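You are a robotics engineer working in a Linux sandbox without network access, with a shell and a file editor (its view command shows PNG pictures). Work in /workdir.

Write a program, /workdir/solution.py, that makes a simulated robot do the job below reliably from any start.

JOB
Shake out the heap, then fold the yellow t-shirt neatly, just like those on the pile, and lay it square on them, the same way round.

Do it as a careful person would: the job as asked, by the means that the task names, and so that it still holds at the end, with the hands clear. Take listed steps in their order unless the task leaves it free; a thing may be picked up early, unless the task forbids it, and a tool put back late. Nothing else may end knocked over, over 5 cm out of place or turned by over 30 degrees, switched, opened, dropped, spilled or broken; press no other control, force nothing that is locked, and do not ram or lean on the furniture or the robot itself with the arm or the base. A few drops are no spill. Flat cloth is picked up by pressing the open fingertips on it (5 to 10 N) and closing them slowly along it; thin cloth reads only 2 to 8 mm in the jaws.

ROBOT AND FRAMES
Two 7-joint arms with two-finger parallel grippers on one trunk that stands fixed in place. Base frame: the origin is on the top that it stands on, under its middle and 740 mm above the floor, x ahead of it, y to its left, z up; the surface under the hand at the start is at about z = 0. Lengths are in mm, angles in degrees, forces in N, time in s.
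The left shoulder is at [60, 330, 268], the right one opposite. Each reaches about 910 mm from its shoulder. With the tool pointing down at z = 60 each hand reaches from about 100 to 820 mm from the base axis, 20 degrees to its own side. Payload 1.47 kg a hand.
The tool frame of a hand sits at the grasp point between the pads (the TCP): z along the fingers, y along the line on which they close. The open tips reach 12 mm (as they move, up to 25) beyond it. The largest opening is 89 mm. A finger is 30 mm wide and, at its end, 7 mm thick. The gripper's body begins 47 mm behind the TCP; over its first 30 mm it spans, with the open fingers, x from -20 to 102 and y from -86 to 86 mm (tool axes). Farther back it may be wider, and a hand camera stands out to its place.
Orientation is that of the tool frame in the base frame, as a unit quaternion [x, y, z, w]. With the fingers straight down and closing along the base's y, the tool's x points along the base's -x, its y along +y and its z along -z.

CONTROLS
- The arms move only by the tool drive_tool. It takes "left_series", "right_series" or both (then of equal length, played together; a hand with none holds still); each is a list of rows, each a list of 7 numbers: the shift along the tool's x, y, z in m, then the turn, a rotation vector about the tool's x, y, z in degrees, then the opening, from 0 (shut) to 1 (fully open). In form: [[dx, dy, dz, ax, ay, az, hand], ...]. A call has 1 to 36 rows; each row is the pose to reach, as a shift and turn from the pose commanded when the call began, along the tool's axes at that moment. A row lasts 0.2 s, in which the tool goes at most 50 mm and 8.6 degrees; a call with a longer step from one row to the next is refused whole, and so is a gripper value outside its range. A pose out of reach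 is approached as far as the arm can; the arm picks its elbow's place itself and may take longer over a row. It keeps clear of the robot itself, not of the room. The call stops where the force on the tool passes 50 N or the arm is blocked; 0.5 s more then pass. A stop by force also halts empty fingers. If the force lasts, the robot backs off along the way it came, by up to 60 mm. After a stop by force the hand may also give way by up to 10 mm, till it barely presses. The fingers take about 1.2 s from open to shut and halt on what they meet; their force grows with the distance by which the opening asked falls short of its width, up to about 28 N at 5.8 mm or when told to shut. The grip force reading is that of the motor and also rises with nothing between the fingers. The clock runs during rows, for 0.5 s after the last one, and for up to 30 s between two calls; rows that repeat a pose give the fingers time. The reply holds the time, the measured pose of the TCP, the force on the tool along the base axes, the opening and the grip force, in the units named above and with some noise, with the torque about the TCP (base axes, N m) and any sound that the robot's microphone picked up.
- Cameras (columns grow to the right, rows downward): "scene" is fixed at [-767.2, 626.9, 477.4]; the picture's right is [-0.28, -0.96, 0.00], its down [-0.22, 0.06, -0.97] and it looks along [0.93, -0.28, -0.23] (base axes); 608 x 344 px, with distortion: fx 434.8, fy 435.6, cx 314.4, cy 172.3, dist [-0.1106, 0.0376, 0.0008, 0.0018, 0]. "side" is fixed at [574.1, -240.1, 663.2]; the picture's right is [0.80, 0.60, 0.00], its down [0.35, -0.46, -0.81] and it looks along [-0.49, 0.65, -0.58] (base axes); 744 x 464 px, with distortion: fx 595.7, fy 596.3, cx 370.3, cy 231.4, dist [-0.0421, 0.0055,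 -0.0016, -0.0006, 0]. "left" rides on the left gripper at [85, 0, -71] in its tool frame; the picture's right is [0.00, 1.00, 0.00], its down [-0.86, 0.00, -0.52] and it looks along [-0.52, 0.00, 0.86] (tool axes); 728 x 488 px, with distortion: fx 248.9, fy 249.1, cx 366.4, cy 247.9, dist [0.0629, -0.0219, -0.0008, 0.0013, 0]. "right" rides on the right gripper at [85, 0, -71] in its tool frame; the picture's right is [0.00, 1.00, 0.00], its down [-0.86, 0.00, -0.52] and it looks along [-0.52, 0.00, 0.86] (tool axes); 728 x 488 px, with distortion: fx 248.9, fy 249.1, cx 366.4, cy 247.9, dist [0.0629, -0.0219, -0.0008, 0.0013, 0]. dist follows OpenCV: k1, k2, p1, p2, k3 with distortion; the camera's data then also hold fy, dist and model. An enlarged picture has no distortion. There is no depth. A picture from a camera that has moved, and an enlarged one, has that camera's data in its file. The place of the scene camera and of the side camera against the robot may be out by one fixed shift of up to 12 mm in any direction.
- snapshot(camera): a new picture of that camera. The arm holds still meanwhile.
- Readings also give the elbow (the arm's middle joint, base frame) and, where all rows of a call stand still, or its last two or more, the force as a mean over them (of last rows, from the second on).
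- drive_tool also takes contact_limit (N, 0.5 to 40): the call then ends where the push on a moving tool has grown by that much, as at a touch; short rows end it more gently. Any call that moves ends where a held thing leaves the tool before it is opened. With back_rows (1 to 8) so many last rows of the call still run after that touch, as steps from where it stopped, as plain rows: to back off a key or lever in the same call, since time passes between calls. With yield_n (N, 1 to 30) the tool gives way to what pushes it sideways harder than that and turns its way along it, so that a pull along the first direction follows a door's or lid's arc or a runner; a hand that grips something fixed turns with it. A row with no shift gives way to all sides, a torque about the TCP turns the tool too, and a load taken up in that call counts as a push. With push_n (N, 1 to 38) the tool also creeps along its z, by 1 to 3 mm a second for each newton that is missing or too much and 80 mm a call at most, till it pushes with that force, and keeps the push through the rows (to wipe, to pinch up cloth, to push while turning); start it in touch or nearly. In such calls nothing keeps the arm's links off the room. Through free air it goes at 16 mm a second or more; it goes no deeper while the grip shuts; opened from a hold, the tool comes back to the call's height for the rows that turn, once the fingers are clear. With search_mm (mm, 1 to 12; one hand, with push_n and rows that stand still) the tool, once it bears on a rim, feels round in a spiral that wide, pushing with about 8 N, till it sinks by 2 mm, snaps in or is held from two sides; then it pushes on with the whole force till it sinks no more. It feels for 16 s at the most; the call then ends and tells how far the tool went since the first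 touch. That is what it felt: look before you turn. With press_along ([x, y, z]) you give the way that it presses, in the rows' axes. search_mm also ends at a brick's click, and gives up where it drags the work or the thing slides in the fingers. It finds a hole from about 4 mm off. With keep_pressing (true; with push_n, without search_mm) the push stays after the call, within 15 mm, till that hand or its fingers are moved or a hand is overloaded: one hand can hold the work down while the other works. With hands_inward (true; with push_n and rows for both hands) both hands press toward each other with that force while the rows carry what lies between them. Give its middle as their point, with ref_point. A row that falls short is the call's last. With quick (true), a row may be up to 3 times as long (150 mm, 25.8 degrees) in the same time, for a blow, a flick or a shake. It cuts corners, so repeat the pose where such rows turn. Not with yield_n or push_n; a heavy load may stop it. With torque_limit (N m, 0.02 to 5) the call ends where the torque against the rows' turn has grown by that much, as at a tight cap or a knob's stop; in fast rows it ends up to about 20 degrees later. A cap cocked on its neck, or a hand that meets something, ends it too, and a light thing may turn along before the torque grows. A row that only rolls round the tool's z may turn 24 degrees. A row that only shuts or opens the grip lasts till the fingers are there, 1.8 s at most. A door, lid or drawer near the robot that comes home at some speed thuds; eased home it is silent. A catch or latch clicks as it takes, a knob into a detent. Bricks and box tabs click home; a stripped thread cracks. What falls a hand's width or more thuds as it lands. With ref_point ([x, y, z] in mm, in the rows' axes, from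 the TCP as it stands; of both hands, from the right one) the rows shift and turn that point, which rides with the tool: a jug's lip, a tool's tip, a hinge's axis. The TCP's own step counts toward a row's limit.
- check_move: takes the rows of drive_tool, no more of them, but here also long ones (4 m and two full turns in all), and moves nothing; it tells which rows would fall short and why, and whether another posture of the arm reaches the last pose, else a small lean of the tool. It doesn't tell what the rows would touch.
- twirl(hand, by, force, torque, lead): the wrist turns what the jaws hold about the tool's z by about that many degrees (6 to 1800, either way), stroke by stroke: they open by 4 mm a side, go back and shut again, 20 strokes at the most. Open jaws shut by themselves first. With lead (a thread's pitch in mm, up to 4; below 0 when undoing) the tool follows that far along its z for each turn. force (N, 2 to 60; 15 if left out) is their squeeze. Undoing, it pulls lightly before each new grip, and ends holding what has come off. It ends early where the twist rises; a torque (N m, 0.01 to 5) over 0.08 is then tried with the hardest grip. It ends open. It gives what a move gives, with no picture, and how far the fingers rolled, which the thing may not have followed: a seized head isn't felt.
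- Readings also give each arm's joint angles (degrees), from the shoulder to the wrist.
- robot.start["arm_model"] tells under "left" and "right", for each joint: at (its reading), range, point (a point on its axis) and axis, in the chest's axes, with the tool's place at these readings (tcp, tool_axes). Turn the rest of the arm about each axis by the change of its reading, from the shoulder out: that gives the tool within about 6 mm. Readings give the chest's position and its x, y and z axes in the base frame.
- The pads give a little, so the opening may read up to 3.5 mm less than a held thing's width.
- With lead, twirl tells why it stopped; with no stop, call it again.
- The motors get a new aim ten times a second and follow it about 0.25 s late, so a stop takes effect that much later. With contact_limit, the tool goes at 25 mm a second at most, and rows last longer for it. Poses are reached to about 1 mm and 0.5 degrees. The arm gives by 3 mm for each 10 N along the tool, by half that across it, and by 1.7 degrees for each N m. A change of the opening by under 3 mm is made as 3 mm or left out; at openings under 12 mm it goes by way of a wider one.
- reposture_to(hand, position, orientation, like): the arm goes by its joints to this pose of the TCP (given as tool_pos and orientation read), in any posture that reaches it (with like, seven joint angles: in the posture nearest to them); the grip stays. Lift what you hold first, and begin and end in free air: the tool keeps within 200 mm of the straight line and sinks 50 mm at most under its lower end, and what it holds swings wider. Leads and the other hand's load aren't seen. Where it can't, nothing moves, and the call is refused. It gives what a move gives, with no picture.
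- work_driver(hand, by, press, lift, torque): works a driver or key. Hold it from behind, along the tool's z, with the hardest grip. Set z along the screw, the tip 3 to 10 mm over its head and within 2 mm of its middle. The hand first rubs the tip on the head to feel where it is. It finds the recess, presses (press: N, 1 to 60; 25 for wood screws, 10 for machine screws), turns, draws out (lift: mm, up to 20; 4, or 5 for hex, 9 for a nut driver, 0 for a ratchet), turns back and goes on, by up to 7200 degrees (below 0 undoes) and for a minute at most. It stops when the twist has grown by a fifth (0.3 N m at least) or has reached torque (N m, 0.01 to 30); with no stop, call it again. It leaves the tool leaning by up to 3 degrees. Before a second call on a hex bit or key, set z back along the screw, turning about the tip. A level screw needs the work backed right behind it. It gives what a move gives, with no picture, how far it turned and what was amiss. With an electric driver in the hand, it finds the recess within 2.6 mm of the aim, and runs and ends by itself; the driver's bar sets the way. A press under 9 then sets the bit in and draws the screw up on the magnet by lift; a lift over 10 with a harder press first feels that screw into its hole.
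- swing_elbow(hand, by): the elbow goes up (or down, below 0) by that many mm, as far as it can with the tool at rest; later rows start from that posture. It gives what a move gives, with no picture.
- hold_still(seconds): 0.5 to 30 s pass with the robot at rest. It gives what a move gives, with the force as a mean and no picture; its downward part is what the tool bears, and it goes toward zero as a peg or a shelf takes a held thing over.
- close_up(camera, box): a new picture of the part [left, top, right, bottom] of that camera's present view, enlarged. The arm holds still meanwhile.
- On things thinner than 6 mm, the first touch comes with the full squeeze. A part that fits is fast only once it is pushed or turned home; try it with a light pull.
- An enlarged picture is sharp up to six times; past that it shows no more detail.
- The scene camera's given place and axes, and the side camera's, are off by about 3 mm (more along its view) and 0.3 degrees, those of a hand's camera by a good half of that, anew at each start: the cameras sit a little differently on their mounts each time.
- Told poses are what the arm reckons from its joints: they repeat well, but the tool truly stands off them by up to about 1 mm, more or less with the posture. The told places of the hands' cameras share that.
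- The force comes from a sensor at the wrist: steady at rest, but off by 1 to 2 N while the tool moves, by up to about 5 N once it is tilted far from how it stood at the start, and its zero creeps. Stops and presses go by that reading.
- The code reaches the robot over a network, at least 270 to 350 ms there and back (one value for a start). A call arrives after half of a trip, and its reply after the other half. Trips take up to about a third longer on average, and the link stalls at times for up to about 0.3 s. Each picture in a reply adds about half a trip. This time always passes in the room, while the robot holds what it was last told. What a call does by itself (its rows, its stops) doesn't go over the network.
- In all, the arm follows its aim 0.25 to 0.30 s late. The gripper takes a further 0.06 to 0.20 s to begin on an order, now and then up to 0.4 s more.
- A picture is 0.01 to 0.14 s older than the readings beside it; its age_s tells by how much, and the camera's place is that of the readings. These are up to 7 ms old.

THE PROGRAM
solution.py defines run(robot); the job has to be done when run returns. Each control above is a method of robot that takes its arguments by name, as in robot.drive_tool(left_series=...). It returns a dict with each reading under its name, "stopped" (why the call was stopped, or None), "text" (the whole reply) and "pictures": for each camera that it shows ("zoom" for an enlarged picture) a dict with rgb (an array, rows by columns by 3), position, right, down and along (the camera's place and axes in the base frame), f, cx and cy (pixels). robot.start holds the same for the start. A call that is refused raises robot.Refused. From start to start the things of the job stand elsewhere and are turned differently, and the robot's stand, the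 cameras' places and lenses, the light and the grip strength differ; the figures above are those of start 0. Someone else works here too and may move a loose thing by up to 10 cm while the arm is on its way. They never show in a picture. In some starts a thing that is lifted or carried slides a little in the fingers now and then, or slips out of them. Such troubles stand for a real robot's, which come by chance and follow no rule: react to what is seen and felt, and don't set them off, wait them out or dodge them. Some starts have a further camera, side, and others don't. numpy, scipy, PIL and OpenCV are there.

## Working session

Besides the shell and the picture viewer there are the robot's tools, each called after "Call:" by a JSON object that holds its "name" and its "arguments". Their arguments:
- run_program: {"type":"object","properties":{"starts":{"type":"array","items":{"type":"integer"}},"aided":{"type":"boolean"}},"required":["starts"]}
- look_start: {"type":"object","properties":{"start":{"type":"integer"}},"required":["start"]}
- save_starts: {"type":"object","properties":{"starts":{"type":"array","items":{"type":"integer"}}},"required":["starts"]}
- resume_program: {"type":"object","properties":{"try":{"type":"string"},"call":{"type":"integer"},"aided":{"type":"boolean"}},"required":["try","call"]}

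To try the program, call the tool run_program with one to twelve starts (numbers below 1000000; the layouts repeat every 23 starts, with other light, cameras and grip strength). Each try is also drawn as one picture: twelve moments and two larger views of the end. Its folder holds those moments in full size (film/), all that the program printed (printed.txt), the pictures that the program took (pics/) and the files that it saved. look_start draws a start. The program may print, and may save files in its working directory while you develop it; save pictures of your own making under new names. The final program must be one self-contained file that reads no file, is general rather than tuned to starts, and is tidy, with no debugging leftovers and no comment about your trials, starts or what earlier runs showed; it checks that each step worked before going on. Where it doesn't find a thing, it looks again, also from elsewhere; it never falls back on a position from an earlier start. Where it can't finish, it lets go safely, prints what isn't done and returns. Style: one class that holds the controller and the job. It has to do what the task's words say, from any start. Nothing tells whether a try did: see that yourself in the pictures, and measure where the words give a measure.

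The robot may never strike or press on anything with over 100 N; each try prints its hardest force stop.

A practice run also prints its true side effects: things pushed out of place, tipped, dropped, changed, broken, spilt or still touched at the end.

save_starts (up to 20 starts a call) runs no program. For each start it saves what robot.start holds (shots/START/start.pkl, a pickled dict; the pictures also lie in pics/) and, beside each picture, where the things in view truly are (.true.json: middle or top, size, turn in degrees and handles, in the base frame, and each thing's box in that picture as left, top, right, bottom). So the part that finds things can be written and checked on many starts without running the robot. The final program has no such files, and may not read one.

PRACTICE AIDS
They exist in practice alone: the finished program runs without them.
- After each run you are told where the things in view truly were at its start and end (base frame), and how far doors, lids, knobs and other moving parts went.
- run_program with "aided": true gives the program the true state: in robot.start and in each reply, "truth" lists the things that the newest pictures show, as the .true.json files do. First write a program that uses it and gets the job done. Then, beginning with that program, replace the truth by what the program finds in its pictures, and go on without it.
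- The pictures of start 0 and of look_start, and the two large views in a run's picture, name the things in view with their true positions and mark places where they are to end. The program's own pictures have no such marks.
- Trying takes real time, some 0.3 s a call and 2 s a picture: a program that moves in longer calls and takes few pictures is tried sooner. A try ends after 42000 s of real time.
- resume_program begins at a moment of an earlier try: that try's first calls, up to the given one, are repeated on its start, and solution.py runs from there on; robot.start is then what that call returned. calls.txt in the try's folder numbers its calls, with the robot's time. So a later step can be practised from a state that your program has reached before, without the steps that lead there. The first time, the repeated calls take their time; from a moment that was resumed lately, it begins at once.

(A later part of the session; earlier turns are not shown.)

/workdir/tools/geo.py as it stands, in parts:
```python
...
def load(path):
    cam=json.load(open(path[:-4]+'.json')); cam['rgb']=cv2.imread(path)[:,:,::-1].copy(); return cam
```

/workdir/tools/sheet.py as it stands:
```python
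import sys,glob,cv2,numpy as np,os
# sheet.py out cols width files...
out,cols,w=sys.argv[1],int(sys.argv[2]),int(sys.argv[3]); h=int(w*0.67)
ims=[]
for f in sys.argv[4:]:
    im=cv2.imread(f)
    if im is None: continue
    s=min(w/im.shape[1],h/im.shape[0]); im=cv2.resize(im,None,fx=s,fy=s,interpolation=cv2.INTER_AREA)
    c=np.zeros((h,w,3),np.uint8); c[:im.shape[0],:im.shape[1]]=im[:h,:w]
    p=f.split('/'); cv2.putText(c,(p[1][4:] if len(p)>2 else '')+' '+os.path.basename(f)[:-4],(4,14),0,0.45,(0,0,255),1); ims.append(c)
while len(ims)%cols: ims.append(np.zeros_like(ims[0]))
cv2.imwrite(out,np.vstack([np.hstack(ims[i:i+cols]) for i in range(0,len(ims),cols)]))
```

Call:
{"name": "resume_program", "arguments": {"try": "runs/018_start7", "call": 117, "aided": true}}

```text
start 7: the program ran to its end; ended at 300 s after 27 calls; force stops 0; side effects: none; picture: runs/025_start7/film.png
truly, at the start (base frame, mm): yellow t-shirt middle [266.0, 172.0, 28.0], its own corners (two of the hem, then the upper outer ends) [[201.0, 181.0, 2.0], [242.0, 99.0, 2.0], [276.0, 76.0, 1.0], [210.0, 247.0, 1.0]], the middle of its top edge [368.0, 167.0, 2.0], 20% lying open; address label middle [495.0, -10.0, 75.0], turned -90.0 degrees; label feeder middle [521.0, -10.0, 38.0], turned -90.0 degrees; folded yellow t-shirt middle [365.0, 474.0, 31.0], turned -89.0 degrees; brown carton left top flap middle [382.0, -175.0, 8.0], turned to 0.0 degrees (shut 90.0, open 0.0); folded yellow t-shirt middle [371.0, 474.0, 10.0], turned -89.0 degrees; brown carton front top flap middle [386.0, -205.0, 2.0], turned to 0.0 degrees (shut 90.0, open 0.0); brown carton left wall middle [295.0, -175.0, 8.0], turned to 2.0 degrees (shut 90.0, open 0.0); brown carton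 middle [295.0, -205.0, 2.0], turned -90.0 degrees; brown carton left bottom flap middle [207.0, -175.0, 8.0], turned to 0.0 degrees (shut 90.0, open 0.0); brown carton front bottom flap middle [204.0, -205.0, 2.0], turned to 0.0 degrees (shut 90.0, open 0.0)
truly, at the end (base frame, mm): yellow t-shirt middle [356.0, 478.0, 54.0], its own corners (two of the hem, then the upper outer ends) [[409.0, 556.0, 48.0], [422.0, 422.0, 52.0], [369.0, 373.0, 59.0], [390.0, 516.0, 51.0]], the middle of its top edge [453.0, 461.0, 43.0], 31% lying open; address label middle [495.0, -10.0, 75.0], turned -90.0 degrees; label feeder middle [521.0, -10.0, 38.0], turned -90.0 degrees; folded yellow t-shirt middle [366.0, 476.0, 31.0], turned -90.0 degrees; folded yellow t-shirt middle [371.0, 474.0, 10.0], turned -90.0 degrees; brown carton left top flap middle [382.0, -175.0, 8.0], turned to 0.0 degrees (shut 90.0, open 0.0); brown carton front top flap middle [386.0, -205.0, 2.0], turned to 0.0 degrees (shut 90.0, open 0.0); brown carton left wall middle [295.0, -175.0, 8.0], turned to 2.0 degrees (shut 90.0, open 0.0)
truly, parts that move: brown carton left top flap turns from 90 (shut) to 0 (open) degrees: 0 at the start, 0 to 0 on the way, 0 at the end; brown carton front top flap turns from 90 (shut) to 0 (open) degrees: 0 at the start, 0 to 0 on the way, 0 at the end; brown carton left wall turns from 90 (shut) to 0 (open) degrees: 2 at the start, 2 to 2 on the way, 2 at the end; brown carton left bottom flap turns from 90 (shut) to 0 (open) degrees: 0 at the start, 0 to 0 on the way, 0 at the end; brown carton front bottom flap turns from 90 (shut) to 0 (open) degrees: 0 at the start, 0 to 0 on the way, 0 at the end; brown carton back top flap turns from 90 (shut) to 0 (open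) degrees: 0 at the start, 0 to 0 on the way, 0 at the end; brown carton back wall turns from 90 (shut) to 0 (open) degrees: 178 at the start, 178 to 178 on the way, 178 at the end; brown carton back bottom flap turns from 90 (shut) to 0 (open) degrees: 0 at the start, 0 to 0 on the way, 0 at the end
[4 268s r54] pinch l[400,303,31]F10 w9.2 r[407,110,32]F8 w6.8 l[12,2,-12,154,36,27,-29] r[31,30,18,118,20,23,16]
[5 270s r86] up l[392,306,88]F4 w8.4 r[407,105,86]F4 w6.8 l[9,-11,-12,156,21,37,-15] r[25,22,23,120,27,27,11]
[8 273s r131] up l[394,305,172]F4 w8.4 r[410,102,169]F4 w6.8 l[6,-23,-10,150,14,54,-7] r[20,13,26,120,33,37,8]
   T [[442,288,131],[470,156,112],[428,109,159],[428,248,130]] neck [489,204,84] open 0.28 top 173.0 box [[329,86],[517,125],[472,333],[298,304]]
[11 277s r201] over l[362,570,173]F5 w8.4 r[350,369,168]F5 w6.8 l[-10,-13,-28,139,-7,54,-36] r[50,42,20,84,20,22,40]
[17 282s r321] placed l[363,567,80]F5 w8.0 r[350,368,74]F5 w6.8 l[-10,-2,-28,148,-9,31,-34] r[49,52,23,84,22,13,34]
   T [[408,556,47],[422,421,52],[370,374,65],[390,517,51]] neck [453,461,43] open 0.3 top 83.0 box [[275,366],[468,384],[444,594],[259,584]]
[25 298s r539] pile l[380,401,400]F0 w88.8 r[560,40,300]F0 w88.8 l[-13,-35,-1,123,2,83,-14] r[-12,41,45,77,35,78,-102]
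   T [[409,556,48],[422,422,52],[369,373,59],[390,516,51]] neck [453,461,43] open 0.31 top 86.0 box [[274,365],[469,385],[448,590],[255,583]]
```

```bash
cd /workdir && python3 tools/sheet.py viz/b.png 3 540 $(ls runs/025_start7/pics/*left.png | sed -n '2p;4p;5p') $(ls runs/025_start7/pics/*scene.png | sed -n '2p') $(ls runs/025_start7/pics/*zoom.png | tail -2)
```

```text
(no output)
```

View /workdir/viz/b.png

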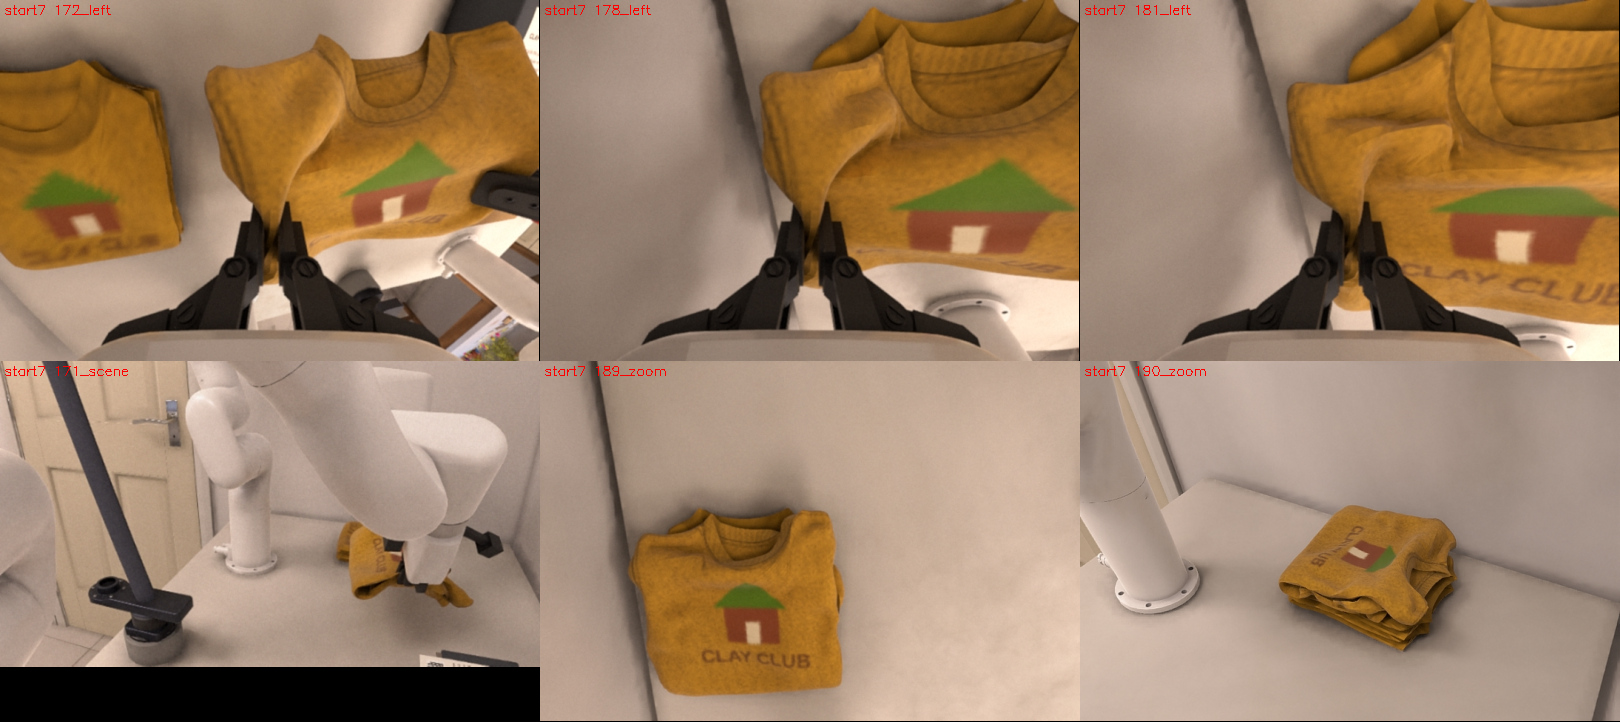

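```bash
cd /workdir && python3 - <<'EOF'
import pickle,numpy as np,cv2,json
for s in list(range(26))+[46,47]:
    st=pickle.load(open(f'shots/{s}/start.pkl','rb')); o=f"{s:2d} L{np.round(st['left_tool_pos']).astype(int).tolist()} R{np.round(st['right_tool_pos']).astype(int).tolist()} "
    for c in ('left','right'):
        im=cv2.GaussianBlur(st['pictures'][c]['rgb'],(0,0),1).astype(float)+1
        gr=im[...,1]/im[...,0]; bg=im[...,2]/im[...,1]
        m=(bg<0.42)&(gr>0.55)&(gr<0.95)&(im[...,0]>40)
        t=np.median(im[:300].reshape(-1,3),0)
        if m.sum()>500: o+=f"| {c[0]} f{st['pictures'][c]['f']:.0f} rgb{np.median(im[m],0).astype(int).tolist()} gr{np.percentile(gr[m],[5,95]).round(2).tolist()} bg{np.percentile(bg[m],[50,95]).round(2).tolist()} t{t.astype(int).tolist()}"
    print(o.replace(', ',','))
print({k:v for k,v in st['pictures']['left'].items() if k!='rgb'})
EOF
```

```text
 0 L[391,522,342] R[390,30,363] | l f249 rgb[140,93,22] gr[0.64,0.69] bg[0.23,0.36] t[160,141,118]| r f249 rgb[135,91,28] gr[0.59,0.69] bg[0.3,0.41] t[157,123,105]
 1 L[437,469,276] R[390,30,328] | l f249 rgb[136,90,22] gr[0.63,0.68] bg[0.24,0.37] t[155,133,111]| r f249 rgb[141,92,27] gr[0.58,0.68] bg[0.29,0.4] t[142,112,90]
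 2 L[405,497,314] R[390,35,294] | l f249 rgb[83,55,10] gr[0.62,0.69] bg[0.18,0.34] t[104,91,78]| r f249 rgb[122,80,24] gr[0.61,0.67] bg[0.28,0.38] t[149,114,91]
 3 L[436,456,364] R[459,51,260] | l f249 rgb[126,80,17] gr[0.6,0.67] bg[0.21,0.37] t[144,121,102]| r f249 rgb[132,87,26] gr[0.64,0.68] bg[0.29,0.36] t[156,138,118]
 4 L[407,495,318] R[463,14,329] | l f249 rgb[125,78,17] gr[0.6,0.66] bg[0.22,0.36] t[139,115,97]| r f249 rgb[136,89,28] gr[0.58,0.67] bg[0.31,0.41] t[155,131,113]
 5 L[441,492,298] R[386,64,339] | l f249 rgb[101,62,11] gr[0.6,0.67] bg[0.18,0.35] t[125,103,85]| r f249 rgb[135,86,27] gr[0.61,0.65] bg[0.31,0.38] t[156,117,102]
 6 L[371,540,351] R[384,73,345] | l f249 rgb[151,98,23] gr[0.61,0.67] bg[0.25,0.38] t[169,142,120]| r f249 rgb[131,82,23] gr[0.59,0.65] bg[0.26,0.37] t[141,110,87]
 7 L[329,492,367] R[463,4,298] | l f249 rgb[148,96,25] gr[0.62,0.68] bg[0.28,0.39] t[179,155,138]| r f249 rgb[115,77,25] gr[0.63,0.68] bg[0.3,0.4] t[149,130,117]
 8 L[398,502,331] R[455,85,289] | l f249 rgb[159,102,26] gr[0.62,0.66] bg[0.26,0.38] t[180,152,129]| r f249 rgb[150,99,32] gr[0.63,0.67] bg[0.32,0.39] t[169,142,124]
 9 L[409,444,309] R[390,34,298] | l f249 rgb[132,83,19] gr[0.6,0.66] bg[0.22,0.36] t[153,128,108]| r f249 rgb[116,74,19] gr[0.6,0.66] bg[0.25,0.35] t[129,96,78]
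10 L[410,502,356] R[460,51,263] | l f249 rgb[139,92,24] gr[0.63,0.68] bg[0.27,0.38] t[157,137,117]| r f249 rgb[126,82,24] gr[0.62,0.67] bg[0.29,0.39] t[147,126,106]
11 L[294,414,308] R[463,4,343] | l f249 rgb[136,88,23] gr[0.62,0.68] bg[0.27,0.39] t[162,140,125]| r f249 rgb[124,86,26] gr[0.67,0.71] bg[0.3,0.36] t[157,144,129]
12 L[307,384,319] R[390,35,330] | l f249 rgb[135,86,22] gr[0.61,0.67] bg[0.27,0.38] t[165,142,121]| r f249 rgb[119,80,21] gr[0.64,0.7] bg[0.27,0.36] t[143,114,98]
13 L[430,469,366] R[492,67,276] | l f249 rgb[124,82,19] gr[0.64,0.69] bg[0.23,0.38] t[143,127,107]| r f249 rgb[127,83,24] gr[0.62,0.66] bg[0.28,0.38] t[157,136,111]
14 L[368,410,314] R[549,-330,313] | l f249 rgb[127,82,18] gr[0.61,0.67] bg[0.22,0.36] t[153,130,112]
15 L[337,414,368] R[463,-5,272] | l f249 rgb[146,90,22] gr[0.59,0.65] bg[0.26,0.38] t[172,143,125]| r f249 rgb[134,84,25] gr[0.59,0.64] bg[0.29,0.37] t[162,135,114]
16 L[370,431,302] R[387,58,296] | l f249 rgb[165,101,22] gr[0.59,0.65] bg[0.23,0.38] t[190,154,126]| r f249 rgb[119,80,23] gr[0.65,0.7] bg[0.28,0.37] t[133,106,90]
17 L[384,513,312] R[463,13,277] | l f249 rgb[139,89,19] gr[0.61,0.67] bg[0.22,0.36] t[147,125,103]| r f249 rgb[124,78,22] gr[0.61,0.64] bg[0.27,0.36] t[166,126,99]
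18 L[404,430,284] R[506,19,268] | l f249 rgb[181,118,30] gr[0.63,0.68] bg[0.26,0.39] t[194,164,139]| r f249 rgb[143,91,29] gr[0.6,0.65] bg[0.3,0.39] t[168,140,117]
19 L[366,423,367] R[390,31,320] | l f249 rgb[146,98,27] gr[0.65,0.7] bg[0.29,0.39] t[178,160,146]| r f249 rgb[141,97,31] gr[0.66,0.71] bg[0.32,0.39] t[156,132,118]
20 L[309,440,289] R[389,46,311] | l f249 rgb[134,87,21] gr[0.62,0.68] bg[0.26,0.39] t[162,141,122]| r f249 rgb[142,94,27] gr[0.64,0.68] bg[0.29,0.38] t[158,128,110]
21 L[257,385,358] R[463,12,354] | l f249 rgb[136,87,21] gr[0.61,0.67] bg[0.26,0.37] t[174,149,129]| r f249 rgb[133,85,22] gr[0.62,0.66] bg[0.27,0.36] t[163,129,108]
22 L[332,437,368] R[454,89,269] | l f249 rgb[126,80,18] gr[0.62,0.66] bg[0.22,0.35] t[138,116,99]| r f249 rgb[125,79,23] gr[0.61,0.65] bg[0.28,0.39] t[140,113,96]
23 L[369,549,362] R[391,29,296] | l f249 rgb[123,84,23] gr[0.66,0.71] bg[0.27,0.38] t[142,129,121]| r f249 rgb[134,89,29] gr[0.64,0.68] bg[0.32,0.4] t[139,115,104]
24 L[418,469,347] R[462,33,293] | l f249 rgb[181,113,28] gr[0.6,0.65] bg[0.26,0.37] t[191,156,130]| r f249 rgb[163,105,33] gr[0.62,0.67] bg[0.3,0.39] t[186,156,130]
25 L[424,476,261] R[385,72,314] | l f249 rgb[124,81,17] gr[0.63,0.68] bg[0.21,0.36] t[149,128,105]| r f249 rgb[115,78,24] gr[0.65,0.7] bg[0.3,0.38] t[134,112,98]
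46 L[360,530,335] R[385,70,330] | l f249 rgb[153,99,24] gr[0.62,0.67] bg[0.23,0.36] t[173,148,127]| r f249 rgb[142,92,28] gr[0.62,0.66] bg[0.29,0.39] t[169,127,104]
47 L[442,499,260] R[457,72,265] | l f249 rgb[136,90,23] gr[0.63,0.69] bg[0.26,0.38] t[160,143,123]| r f249 rgb[150,98,31] gr[0.63,0.67] bg[0.31,0.4] t[173,150,127]
{'position': array([356. , 497. , 330.8]), 'right': array([-4.0e-04,  1.0e+00, -1.9e-03]), 'down': array([0.8561, 0.0013, 0.5168]), 'along': array([ 0.5168, -0.0014, -0.8561]), 'f': 248.9, 'cx': 366.4, 'cy': 247.9, 'fy': 249.1, 'dist': array([ 0.0629, -0.0219, -0.0008,  0.0013,  0.    ]), 'model': 'radial', 'age_s': 0.099}
```

```bash
cd /workdir && ls && ls exp tools runs && cat exp/base.py exp/base2.py
```

```text
exp
pics
runs
shots
solution.py
start0
tools
viz
exp:
base.py
base2.py
claims
e1.py
e10.py
e11.py
e12.py
e13.py
e14.py
e15.py
e16.py
e2.py
e3.py
e4.py
e5.py
e6.py
e7.py
e8.py
e9.py

runs:
003_start7
004_start7
004_start8
005_start7
006_start7
007_start7
008_start7
009_start7
010_start7
011_start7
012_start7
013_start7
014_start7
015_start7
016_start7
017_start7
018_start7
019_start7
020_start7
021_start7
022_start7
023_start7
024_start7
025_start7

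tools:
geo.py
kin.py
mont.py
mont2.py
sheet.py
top.py
import time, json, pickle, os
import numpy as np, cv2
from scipy.spatial.transform import Rotation as Rot, Slerp
L,R='left','right'
def down(yaw=0.,pitch=0.,roll=0.):
    """fingers down; yaw about z; pitch>0 tips the fingers away from the camera side (forward)"""
    return Rot.from_euler('z',yaw,degrees=True)*Rot.from_euler('y',-pitch,degrees=True)*Rot.from_euler('x',roll,degrees=True)*Rot.from_quat([0,1,0,0])
class B:
    def __init__(s,robot):
        s.r=robot; s.st=robot.start; s.t0=time.time()
        s.grip={h:(1.0 if s.st[h+'_gripper_width']>85 else (0.0 if s.st[h+'_gripper_width']<15 else s.st[h+'_gripper_width']/89)) for h in (L,R)}
        s.n=0
    def pos(s,h): return np.array(s.st[h+'_tool_pos'],float)
    def rot(s,h): return Rot.from_quat(s.st[h+'_orientation'])
    def log(s,tag=''):
        st=s.st
        print(f"[{s.n} {st['time_s']:.1f}s real {time.time()-s.t0:.0f}] {tag} {(st.get('stopped') or '')[:40]} "+' | '.join(f"{h[0]} {np.round(st[h+'_tool_pos']).astype(int).tolist()} F{st[h+'_contact_force']} w{st[h+'_gripper_width']} g{st[h+'_grasp_force']}" for h in (L,R)),flush=True)
    def call(s,name,**k):
        out=getattr(s.r,name)(**k); s.n+=1
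        if 'left_tool_pos' in out: s.st=out
        return out
    def shirt(s):
        for t in s.st.get('truth',[]) if isinstance(s.st.get('truth'),list) else s.st.get('truth',{}).get('things',[]):
            if t['name']=='yellow t-shirt': return t
    def play(s,tracks,**k):
        """tracks: hand -> list of (pos, rot, grip), one a row"""
        n=len(next(iter(tracks.values())))
        for i in range(0,n,36):
            a={}
            for h,tr in tracks.items():
                p0,r0=s.pos(h),s.rot(h)
                a[h+'_series']=[[*(r0.inv().apply(p-p0)/1000).tolist(),*(r0.inv()*r).as_rotvec(degrees=True).tolist(),float(g)] for p,r,g in tr[i:i+36]]
                s.grip[h]=tr[i:i+36][-1][2]
            s.call('drive_tool',**a,**k)
            if s.st.get('stopped'): break
        return s.st
    def path(s,legs,step=40.,turn=7.5,**k):
        """legs: list of dict hand -> (pos|None, rot|None[, grip])"""
        hands=[h for h in (L,R) if any(h in l for l in legs)]
        cur={h:(s.pos(h),s.rot(h),s.grip[h]) for h in hands}
        tr={h:[] for h in hands}
        for leg in legs:
            goal={}
            for h in hands:
                g=list(leg.get(h,()))+[None]*3
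                goal[h]=(cur[h][0] if g[0] is None else np.array(g[0],float),cur[h][1] if g[1] is None else g[1],cur[h][2] if g[2] is None else g[2])
            n=leg.get('n',1)
            for h in hands:
                n=max(n,int(np.ceil(np.linalg.norm(goal[h][0]-cur[h][0])/leg.get('step',step))),int(np.ceil(np.degrees((cur[h][1].inv()*goal[h][1]).magnitude())/leg.get('turn',turn))))
            for h in hands:
                rv=(cur[h][1].inv()*goal[h][1]).as_rotvec()
                for i in range(1,n+1):
                    f=i/n
                    tr[h].append((cur[h][0]+f*(goal[h][0]-cur[h][0]),cur[h][1]*Rot.from_rotvec(rv*f),cur[h][2]+f*(goal[h][2]-cur[h][2])))
            cur=goal
        return s.play(tr,**k)
    def go(s,h,p=None,r=None,g=None,**k): return s.path([{h:(p,r,g)}],**k)
    def snap(s,c): 
        o=s.call('snapshot',camera=c); return o['pictures'][c]
    def touch(s,h,depth=40,lim=4):
        return s.go(h,s.pos(h)+s.rot(h).apply([0,0,depth]),step=5,contact_limit=lim)
    def pinch(s,h,push=7,n=10):
        p,r=s.pos(h),s.rot(h); g0=s.grip[h]
        s.play({h:[(p,r,g0)]*2+[(p,r,g0*(1-(i+1)/n)) for i in range(n)]+[(p,r,0)]*2},push_n=push)
def aim(head=0.,tip=0.,roll=0.):
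    """tool tipped from straight down towards the heading; camera on the far/top side"""
    return Rot.from_euler('z',head,degrees=True)*Rot.from_euler('y',-tip,degrees=True)*Rot.from_quat([1,0,0,0])*Rot.from_euler('z',roll,degrees=True)
def brief(b):
    t=b.shirt(); f=lambda a:np.array(a).astype(int).tolist()
    if t: print('   T own',f(t['own_corners']),'neck',f(t['neck']),'open',t['lies_open'],'top',t['top_z'],{k:v for k,v in t.items() if k not in('name','box','own_corners','neck','lies_open','top_z','centre','corners')},[l for l in b.st['text'].split('\n') if 'reach' in l or 'sound' in l or 'heard' in l],flush=True)
def look(b,h,c,height=420,head=0,zoom=True):
    r=aim(head,12); ax=r.apply([0,0,1]); cam=np.array([c[0],c[1],height])
    b.go(h,cam-r.apply([85,0,-71]),r,1.0,step=48,turn=8.4); b.snap(h)
    if zoom: b.call('close_up',camera=h,box=[146,10,586,305])
def quickpinch(b,hands,push=7):
    b.play({h:[(b.pos(h),b.rot(h),b.grip[h])]*2+[(b.pos(h),b.rot(h),0)] for h in hands},push_n=push)
def lean(head,to,ang):
    """camera towards `head`; fingers tipped by ang towards the heading `to`"""
    t=np.radians(to); return Rot.from_rotvec(np.radians(ang)*np.array([np.sin(t),-np.cos(t),0]))*aim(head,0)
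def T(p,r,g=None): return (np.array(p,float)-r.apply([0,0,23]),r,g)
def grab(b,spec,w=30,push=7):
    b.path([{h:T([*p,70],r,w/89) for h,(p,r) in spec.items()},{h:T([*p,9],r) for h,(p,r) in spec.items()}|{'step':30}]); b.log('down')
    b.play({h:[(b.pos(h),b.rot(h),b.grip[h])]*1+[(b.pos(h),b.rot(h),0)] for h in spec},push_n=push); b.log('pinch')
class Trouble(Exception): pass
def hd(a): return np.array([np.cos(np.radians(a)),np.sin(np.radians(a)),0.])
def J(b): return ' '.join(h[0]+str(np.round(b.st[h+'_joint angles']).astype(int).tolist()).replace(' ','') for h in (L,R))
def log(b,tag):
    st=b.st
    print(f"[{b.n} {st['time_s']:.0f}s r{time.time()-b.t0:.0f}] {tag} "+' '.join(f"{h[0]}{np.round(st[h+'_tool_pos']).astype(int).tolist()}F{np.linalg.norm(st[h+'_contact_force']):.0f} w{st[h+'_gripper_width']}".replace(', ',',') for h in (L,R)),J(b),flush=True)
def tr(b):
    t=b.shirt(); f=lambda a:str(np.array(a).astype(int).tolist()).replace(' ','')
    if t: print('   T',f(t['own_corners']),'neck',f(t['neck']),'open',t['lies_open'],'top',t['top_z'],'box',f(np.array(t['corners'])[:,:2]),flush=True)
def mv(b,legs,tag=None,**k):
    b.path(legs,**k)
    bad=b.st.get('stopped') or ' '.join(l for l in b.st['text'].split('\n') if 'out of reach' in l or 'short' in l[:200] and 'truth' not in l[:10])
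    if tag or bad: log(b,tag or '')
    if bad: print('   !!',bad[:300]); raise Trouble(bad[:100])
HOME={L:([400,230,400],aim(0,12)),R:([360,-200,330],aim(0,0))}
def repost(b,h,force=False):
    q=b.st[h+'_joint angles']
    if force or abs(q[2])>35 or abs(q[4])>35:
        p,r=HOME[h]; like=[18,-15,0,105,0,70,18 if h==R else 18]
        b.call('reposture_to',hand=h,position=list(map(float,p)),orientation=r.as_quat().tolist(),like=like); log(b,'repost '+h)
def view(b,tag,pic=True):
    mv(b,[{h:(*HOME[h],1.0 if h==L else 0.35) for h in (L,R)}],tag,step=48,turn=8.4); tr(b)
    for h in (L,R): repost(b,h)
    if pic: b.call('close_up',camera=L,box=[146,10,586,305])
def take(b,spec,w=30,push=7,z=0):
    mv(b,[{h:T([p[0],p[1],z+90],r,w/89) for h,(p,r) in spec.items()},{h:T([p[0],p[1],z+11],r) for h,(p,r) in spec.items()}|{'step':30}],step=48,turn=8.4)
    b.play({h:[(b.pos(h),b.rot(h),b.grip[h])]*1+[(b.pos(h),b.rot(h),0)] for h in spec},push_n=push); log(b,'pinch')
    if any(b.st[h+'_gripper_width']<1 for h in spec): raise Trouble('empty')
def drop(b,hands,away,w=0.2):
    away=np.array(away,float)
    mv(b,[{h:(None,None,w) for h in hands}])
    mv(b,[{h:(b.pos(h)+away*18+[0,0,14],) for h in hands}|{'step':15},{h:(b.pos(h)+away*30+[0,0,110],) for h in hands}])
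class F:
    """shirt frame: collar origin, heading of the hem"""
    def __init__(s,o,th): s.o=np.array([o[0],o[1],0.]); s.th=th; s.u=hd(th); s.v=hd(th+90)
    def __call__(s,u,v,z=0): return s.o+u*s.u+v*s.v+[0,0,z]
def own(b): return np.array(b.shirt()['own_corners'],float)
def truthframe(b):
    c=own(b); n=np.array(b.shirt()['neck']); m=(c[0]+c[1])/2; d=m-n; th=np.degrees(np.arctan2(d[1],d[0]))
    return F(m-415*hd(th),th)
YEDGE=630
HULL=np.array([[x,y,z] for x,ys,z in [(104,(-20,20),-71),(95,(-20,20),-52),(-78,(-30,30),-85),(-78,(-30,30),-140),(0,(-52,52),-50),(55,(-45,45),-200),(-55,(-45,45),-200)] for y in ys],float)
_play=B.play
def play(s,tracks,**k):
    for h,t in tracks.items():
        for p,r,g in t:
            P=p+r.apply(HULL)
            if P[:,0].max()>712 or P[:,1].max()>YEDGE+10 or P[:,2].min()<10: raise Trouble(f'guard {h} {np.round(p)} {np.round(P.max(0))} {P[:,2].min()}')
    return _play(s,tracks,**k)
B.play=play
def pose(head,fwd=0,side=0):
    """camera towards head; fingers tipped forward (along head) and to its left"""
    return Rot.from_rotvec(np.radians(side)*hd(head))*aim(head,fwd)
def take(b,spec,w=36,push=8,z=0,n=6):
    mv(b,[{h:T([p[0],p[1],z+90],r,w/89) for h,(p,r) in spec.items()},{h:T([p[0],p[1],z+12],r) for h,(p,r) in spec.items()}|{'step':30}],step=48,turn=8.4)
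    todo=list(spec)
    for k in range(3):
        b.play({h:[(b.pos(h),b.rot(h),b.grip[h]*(1-i/n)) for i in [0]+list(range(n+1))] for h in todo},push_n=push); log(b,'pinch')
        todo=[h for h in todo if b.st[h+'_gripper_width']<1]
        if not todo: return
        w+=10
        mv(b,[{h:(b.pos(h)+[0,0,10],) for h in todo},{h:(None,None,w/89) for h in todo}|{'n':3}])
    raise Trouble('empty')
SG={L:1,R:-1}
def wrap(a): return (a+180)%360-180
def like(h,p,r):
    s=SG[h]; z=r.apply([0,0,1]); w=np.array(p,float)-247*z-[60,330*s,268]
    head=np.degrees(np.arctan2(w[1],w[0])); t=np.arctan2(z@hd(head),-z[2])
    rho=np.hypot(w[0],w[1])-76*np.cos(t); up=w[2]-76*np.sin(t)
    be=np.arccos(np.clip((rho**2+up**2-298**2-351**2)/(2*298*351),-1,1))
    j2=np.degrees(np.arctan2(rho,up)-np.arctan2(351*np.sin(be),298+351*np.cos(be)))-10.2; j4=np.degrees(be)+23
    x=(aim(head,np.degrees(t)).inv()*r).apply([1,0,0])
    return [float(a) for a in (-s*head,j2,0,j4,0,180-np.degrees(t)-j2-j4,-s*np.degrees(np.arctan2(x[1],x[0])))]
def goto(b,h,p,r):
    b.call('reposture_to',hand=h,position=list(map(float,p)),orientation=r.as_quat().tolist(),like=like(h,p,r))
def view(b,tag,pic=True):
    for h in (R,L): goto(b,h,*HOME[h])
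    mv(b,[{L:(None,None,1.0)}],tag); tr(b)
    if pic: b.call('close_up',camera=L,box=[146,10,586,305])
_take=take
def take(b,spec,**k):
    for h in (L,R):
        if h in spec: p,r=spec[h]; goto(b,h,T([min(p[0],560),p[1],180],r)[0],r)
    _take(b,spec,**k)
def pileview(b,y=400):
    goto(b,L,[380,y,400],aim(0,10)); mv(b,[{L:(None,None,1.0)}],'pile'); tr(b); b.call('close_up',camera=L,box=[196,30,536,280])
def watch(b): b.call('close_up',camera=R,box=[196,0,536,240])
def variant(tag):
    for k in range(50):
        try: os.mkdir(f'/workdir/exp/claims/{tag}_{k}'); print('VARIANT',k); return k
        except FileExistsError: pass
```

```bash
cd /workdir && cat tools/geo.py tools/top.py tools/sheet.py tools/kin.py; for i in 2 3 4; do echo "#### e$i"; cat exp/e$i.py; done
```

```text
import numpy as np,cv2,json
def project(cam,P):
    P=np.asarray(P,float); d=P-np.asarray(cam['position'])
    z=d@np.asarray(cam['along']); x=d@np.asarray(cam['right'])/z; y=d@np.asarray(cam['down'])/z
    k1,k2,p1,p2,k3=cam.get('dist',[0]*5)
    r2=x*x+y*y; g=1+k1*r2+k2*r2*r2+k3*r2**3
    xd=x*g+2*p1*x*y+p2*(r2+2*x*x); yd=y*g+p1*(r2+2*y*y)+2*p2*x*y
    u=cam['f']*xd+cam['cx']; v=cam.get('fy',cam['f'])*yd+cam['cy']
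    bad=(z<=1)|(r2>3.6)
    return np.where(bad,-1e4,u),np.where(bad,-1e4,v)
def ortho(cam,xr=(-100,800),yr=(-600,800),z=0,res=1.5):
    # rows: x descending (far on top), cols: y descending (left on left)
    xs=np.arange(xr[1],xr[0],-res); ys=np.arange(yr[1],yr[0],-res)
    X,Y=np.meshgrid(xs,ys,indexing='ij')
    u,v=project(cam,np.stack([X,Y,np.full_like(X,z)],-1))
    return cv2.remap(cam['rgb'],u.astype(np.float32),v.astype(np.float32),cv2.INTER_LINEAR)
def grid(im,xr,yr,res,step=100):
    im=np.ascontiguousarray(im)
    for x in range(int(np.ceil(xr[0]/step))*step,xr[1]+1,step):
        r=int((xr[1]-x)/res); cv2.line(im,(0,r),(8,r),(0,0,255),1); cv2.putText(im,str(x),(10,r+4),0,0.4,(0,0,255),1)
        for y in range(int(np.ceil(yr[0]/step))*step,yr[1]+1,step):
            c=int((yr[1]-y)/res); cv2.circle(im,(c,r),1,(0,0,255),-1)
    for y in range(int(np.ceil(yr[0]/step))*step,yr[1]+1,step):
        c=int((yr[1]-y)/res); cv2.putText(im,str(y),(c-12,12),0,0.4,(0,0,255),1)
    return im
def load(path):
    cam=json.load(open(path[:-4]+'.json')); cam['rgb']=cv2.imread(path)[:,:,::-1].copy(); return cam
import sys; sys.path.insert(0,'/workdir/tools')
from geo import *
# top.py out cols x0 x1 y0 y1 res files
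out=sys.argv[1]; cols=int(sys.argv[2]); x0,x1,y0,y1=map(int,sys.argv[3:7]); res=float(sys.argv[7])
ims=[grid(ortho(load(f),(x0,x1),(y0,y1),4,res),(x0,x1),(y0,y1),res,50 if res<0.9 else 100) for f in sys.argv[8:]]
while len(ims)%cols: ims.append(np.zeros_like(ims[0]))
cv2.imwrite(out,np.vstack([np.hstack(ims[i:i+cols]) for i in range(0,len(ims),cols)])[:,:,::-1])
import sys,glob,cv2,numpy as np,os
# sheet.py out cols width files...
out,cols,w=sys.argv[1],int(sys.argv[2]),int(sys.argv[3]); h=int(w*0.67)
ims=[]
for f in sys.argv[4:]:
    im=cv2.imread(f)
    if im is None: continue
    s=min(w/im.shape[1],h/im.shape[0]); im=cv2.resize(im,None,fx=s,fy=s,interpolation=cv2.INTER_AREA)
    c=np.zeros((h,w,3),np.uint8); c[:im.shape[0],:im.shape[1]]=im[:h,:w]
    p=f.split('/'); cv2.putText(c,(p[1][4:] if len(p)>2 else '')+' '+os.path.basename(f)[:-4],(4,14),0,0.45,(0,0,255),1); ims.append(c)
while len(ims)%cols: ims.append(np.zeros_like(ims[0]))
cv2.imwrite(out,np.vstack([np.hstack(ims[i:i+cols]) for i in range(0,len(ims),cols)]))
import numpy as np,pickle,sys
from scipy.spatial.transform import Rotation as Rot
sys.path.insert(0,'/workdir/exp')
from base import down
ST=pickle.load(open('/workdir/shots/7/start.pkl','rb'))
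class Arm:
    def __init__(s,h,st=ST):
        m=st['arm_model'][h]; s.q0=np.radians(m['at']); s.lim=np.radians(m['range'])
        s.P=np.array(m['point'])+[0,0,268]; s.A=np.array(m['axis']); s.A/=np.linalg.norm(s.A,axis=1)[:,None]
        s.tcp=np.array(m['tcp'])+[0,0,268]; s.R0=Rot.from_matrix(np.array(m['tool_axes']).T).as_matrix()
    def fk(s,q):
        Rm=np.eye(3); t=np.zeros(3); P=[];A=[]
        for i in range(7):
            p=Rm@s.P[i]+t; a=Rm@s.A[i]; P.append(p);A.append(a)
            Ri=Rot.from_rotvec(a*(q[i]-s.q0[i])).as_matrix()
            Rm=Ri@Rm; t=Ri@(t-p)+p
        return Rm@s.tcp+t,Rm@s.R0,np.array(P),np.array(A)
    def ik(s,p,R,q,it=60):
        q=q.copy(); R=R.as_matrix()
        for _ in range(it):
            t,Rm,P,A=s.fk(q)
            e=np.r_[(p-t)/300,Rot.from_matrix(R@Rm.T).as_rotvec()]
            J=np.vstack([np.cross(A,t-P).T/300,A.T])
            Ji=J.T@np.linalg.inv(J@J.T+1e-3*np.eye(6))
            mid=s.lim.mean(1); half=(s.lim[:,1]-s.lim[:,0])/2
            g=-((q-mid)/half)**9*0.1-0.2*q*np.array([0,0,1,0,.5,0,0])
            dq=Ji@e+(np.eye(7)-np.linalg.pinv(J)@J)@g
            q=np.clip(q+dq*min(1,0.3/np.abs(dq).max()),s.lim[:,0],s.lim[:,1])
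        t,Rm,P,A=s.fk(q)
        return q,np.linalg.norm(p-t),np.degrees(Rot.from_matrix(R@Rm.T).magnitude()),P
    def solve(s,p,R,sg):
        best=None; p=np.array(p,float); hd=np.arctan2(p[1]-s.P[0][1],p[0]-60)*(-1 if sg>0 else 1)
        for q6 in (80,0,-50):
            for q7 in (0,):
                q=np.radians([0,0,0,100,0,q6,q7]); q[0]=hd
                r=s.ik(p,R,q,80); c=r[1]+r[2]+abs(r[0][2])+abs(r[0][4])
                if best is None or c<best[0]: best=(c,r)
        return best[1]
if __name__=='__main__':
    np.set_printoptions(precision=0,suppress=True,linewidth=200)
    for h in ['left','right']:
        a=Arm(h); print(h,a.fk(np.zeros(7))[2],a.fk(np.zeros(7))[0],a.fk(np.zeros(7))[1])
    a=Arm('left'); print(a.fk(np.radians([-70.0, -37.6, 39.5, 65.5, 39.4, 119.1, 174.2]))[0])
    a=Arm('right'); print(a.fk(np.radians([101.4, -115.8, -39.6, 143.6, -53.5, 93.5, -175.3]))[0])
#### e2
SG={L:1,R:-1}; OTHER={L:R,R:L}
def lowest(b):
    c=np.array(b.shirt()['own_corners']); i=c[:,2].argmin(); return i,c[i]
def regrasp(b,h):
    """h takes the lowest tip"""
    sg=SG[h]; o=OTHER[h]
    for k in range(3):
        b.call('hold_still',seconds=0.5); print(lowest(b))
    i,c=lowest(b)
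    hd=np.degrees(np.arctan2(c[1]-sg*330,c[0]-60)); r=aim(hd,70); ax=r.apply([0,0,1])
    g=c+[0,0,22]
    b.go(h,g-ax*170,r,1.0); b.log('pre'); brief(b); b.snap(h)
    i,c=lowest(b); g=c+[0,0,22]
    b.go(h,g-ax*70); b.snap(h); brief(b)
    b.go(h,g+ax*5,step=25); b.snap(h); brief(b)
    b.go(h,g=0); b.log('closed'); brief(b); b.snap(h)
    return np.linalg.norm(b.pos(h)-b.pos(o))
def run(robot):
    b=B(robot)
    t=b.shirt(); c=np.array(t['centre'])
    b.path([{L:([400,280,380],down(-45)),R:([430,-250,400],down(-45))},{L:([400,250,380],aim()),R:([430,-250,400],aim())}]); b.log('home'); brief(b); b.snap(L); b.snap(R)
    b.go(L,[c[0],c[1],110],aim(),0.6); b.go(L,[c[0],c[1],45]); b.log('down'); brief(b)
    b.go(L,g=0); b.log('closed')
    b.path([{L:([c[0]+30,c[1],400],)},{L:([420,180,760],aim(-20,60))}]); b.log('hang'); brief(b)
    d=regrasp(b,R); print('length',d)
    w=0.4*d
    b.path([{L:([420,w,680],aim(-30,55)),R:([420,-w,680],aim(30,55))}]); b.log('level'); brief(b)
    b.go(L,g=1); b.log('released'); brief(b)
    b.path([{L:([400,300,560],aim(-30,55)),R:([420,-180,790],aim(20,65))}]); b.log('hang2'); brief(b)
    d=regrasp(b,L); print('length',d)
    w=0.48*d
    b.path([{L:([420,w,600],aim(-30,45)),R:([420,-w,600],aim(30,45))}]); b.log('level'); brief(b)
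    b.snap('scene'); b.snap('side'); b.snap(L); b.snap(R)
#### e3
def run(robot):
    b=B(robot); b.grip={L:0,R:0}
    b.path([{L:([490,328,340],aim(-30,25)),R:([490,-98,340],aim(30,40))},{L:([270,230,40],aim(-25,0)),R:([230,-90,230],aim(50,25)),'step':30}]); b.log('laid'); brief(b)
    b.go(L,g=0.6); b.path([{L:([300,230,150],)}]); b.log('released'); brief(b)
    look(b,L,[400,200]); b.log('look'); brief(b); b.snap('scene')
    t=b.shirt(); c=np.array(t['own_corners']); tip=c[2]; u=np.array(t['neck'])-tip; u[2]=0; u/=np.linalg.norm(u)
    g=tip+u*25
    ang=np.degrees(np.arctan2(u[1],u[0])); ang=(ang+90)%180-90
    print('grasp',g,ang)
    b.path([{L:([g[0],g[1],80],aim(ang,0),0.45)},{L:([g[0],g[1],32],)}]); b.touch(L,25,3); b.log('touch')
    quickpinch(b,[L]); b.log('pinch'); b.snap(L)
    b.path([{L:([g[0],g[1],120],)},{L:([420,200,300],aim(-30,20)),R:([350,-120,330],aim(30,30))},{L:([420,185,560],aim(-30,30)),R:([420,-185,560],aim(30,30))}]); b.log('up'); brief(b)
    b.snap(L); b.snap(R); b.snap('scene')
#### e4
def run(robot):
    b=B(robot); b.grip={L:0,R:0}
    b.path([{L:([560,435,470],aim(-10,25)),R:([560,60,470],aim(30,30))},{L:([580,440,375],),R:([600,65,375],)},{L:([265,350,40],aim(0,-10)),R:([300,-20,40],aim(30,0)),'step':35}]); b.log('laid'); brief(b)
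    b.path([{L:(None,None,0.5),R:(None,None,0.5)}]); b.path([{L:([300,350,150],aim(0,0)),R:([300,-20,150],)},{L:([360,220,330],aim(0,12),1),R:([300,-250,300],aim(0,10))}]); b.log('released'); brief(b)
    look(b,L,[420,200],480); b.log('look'); brief(b); b.snap('scene')
```

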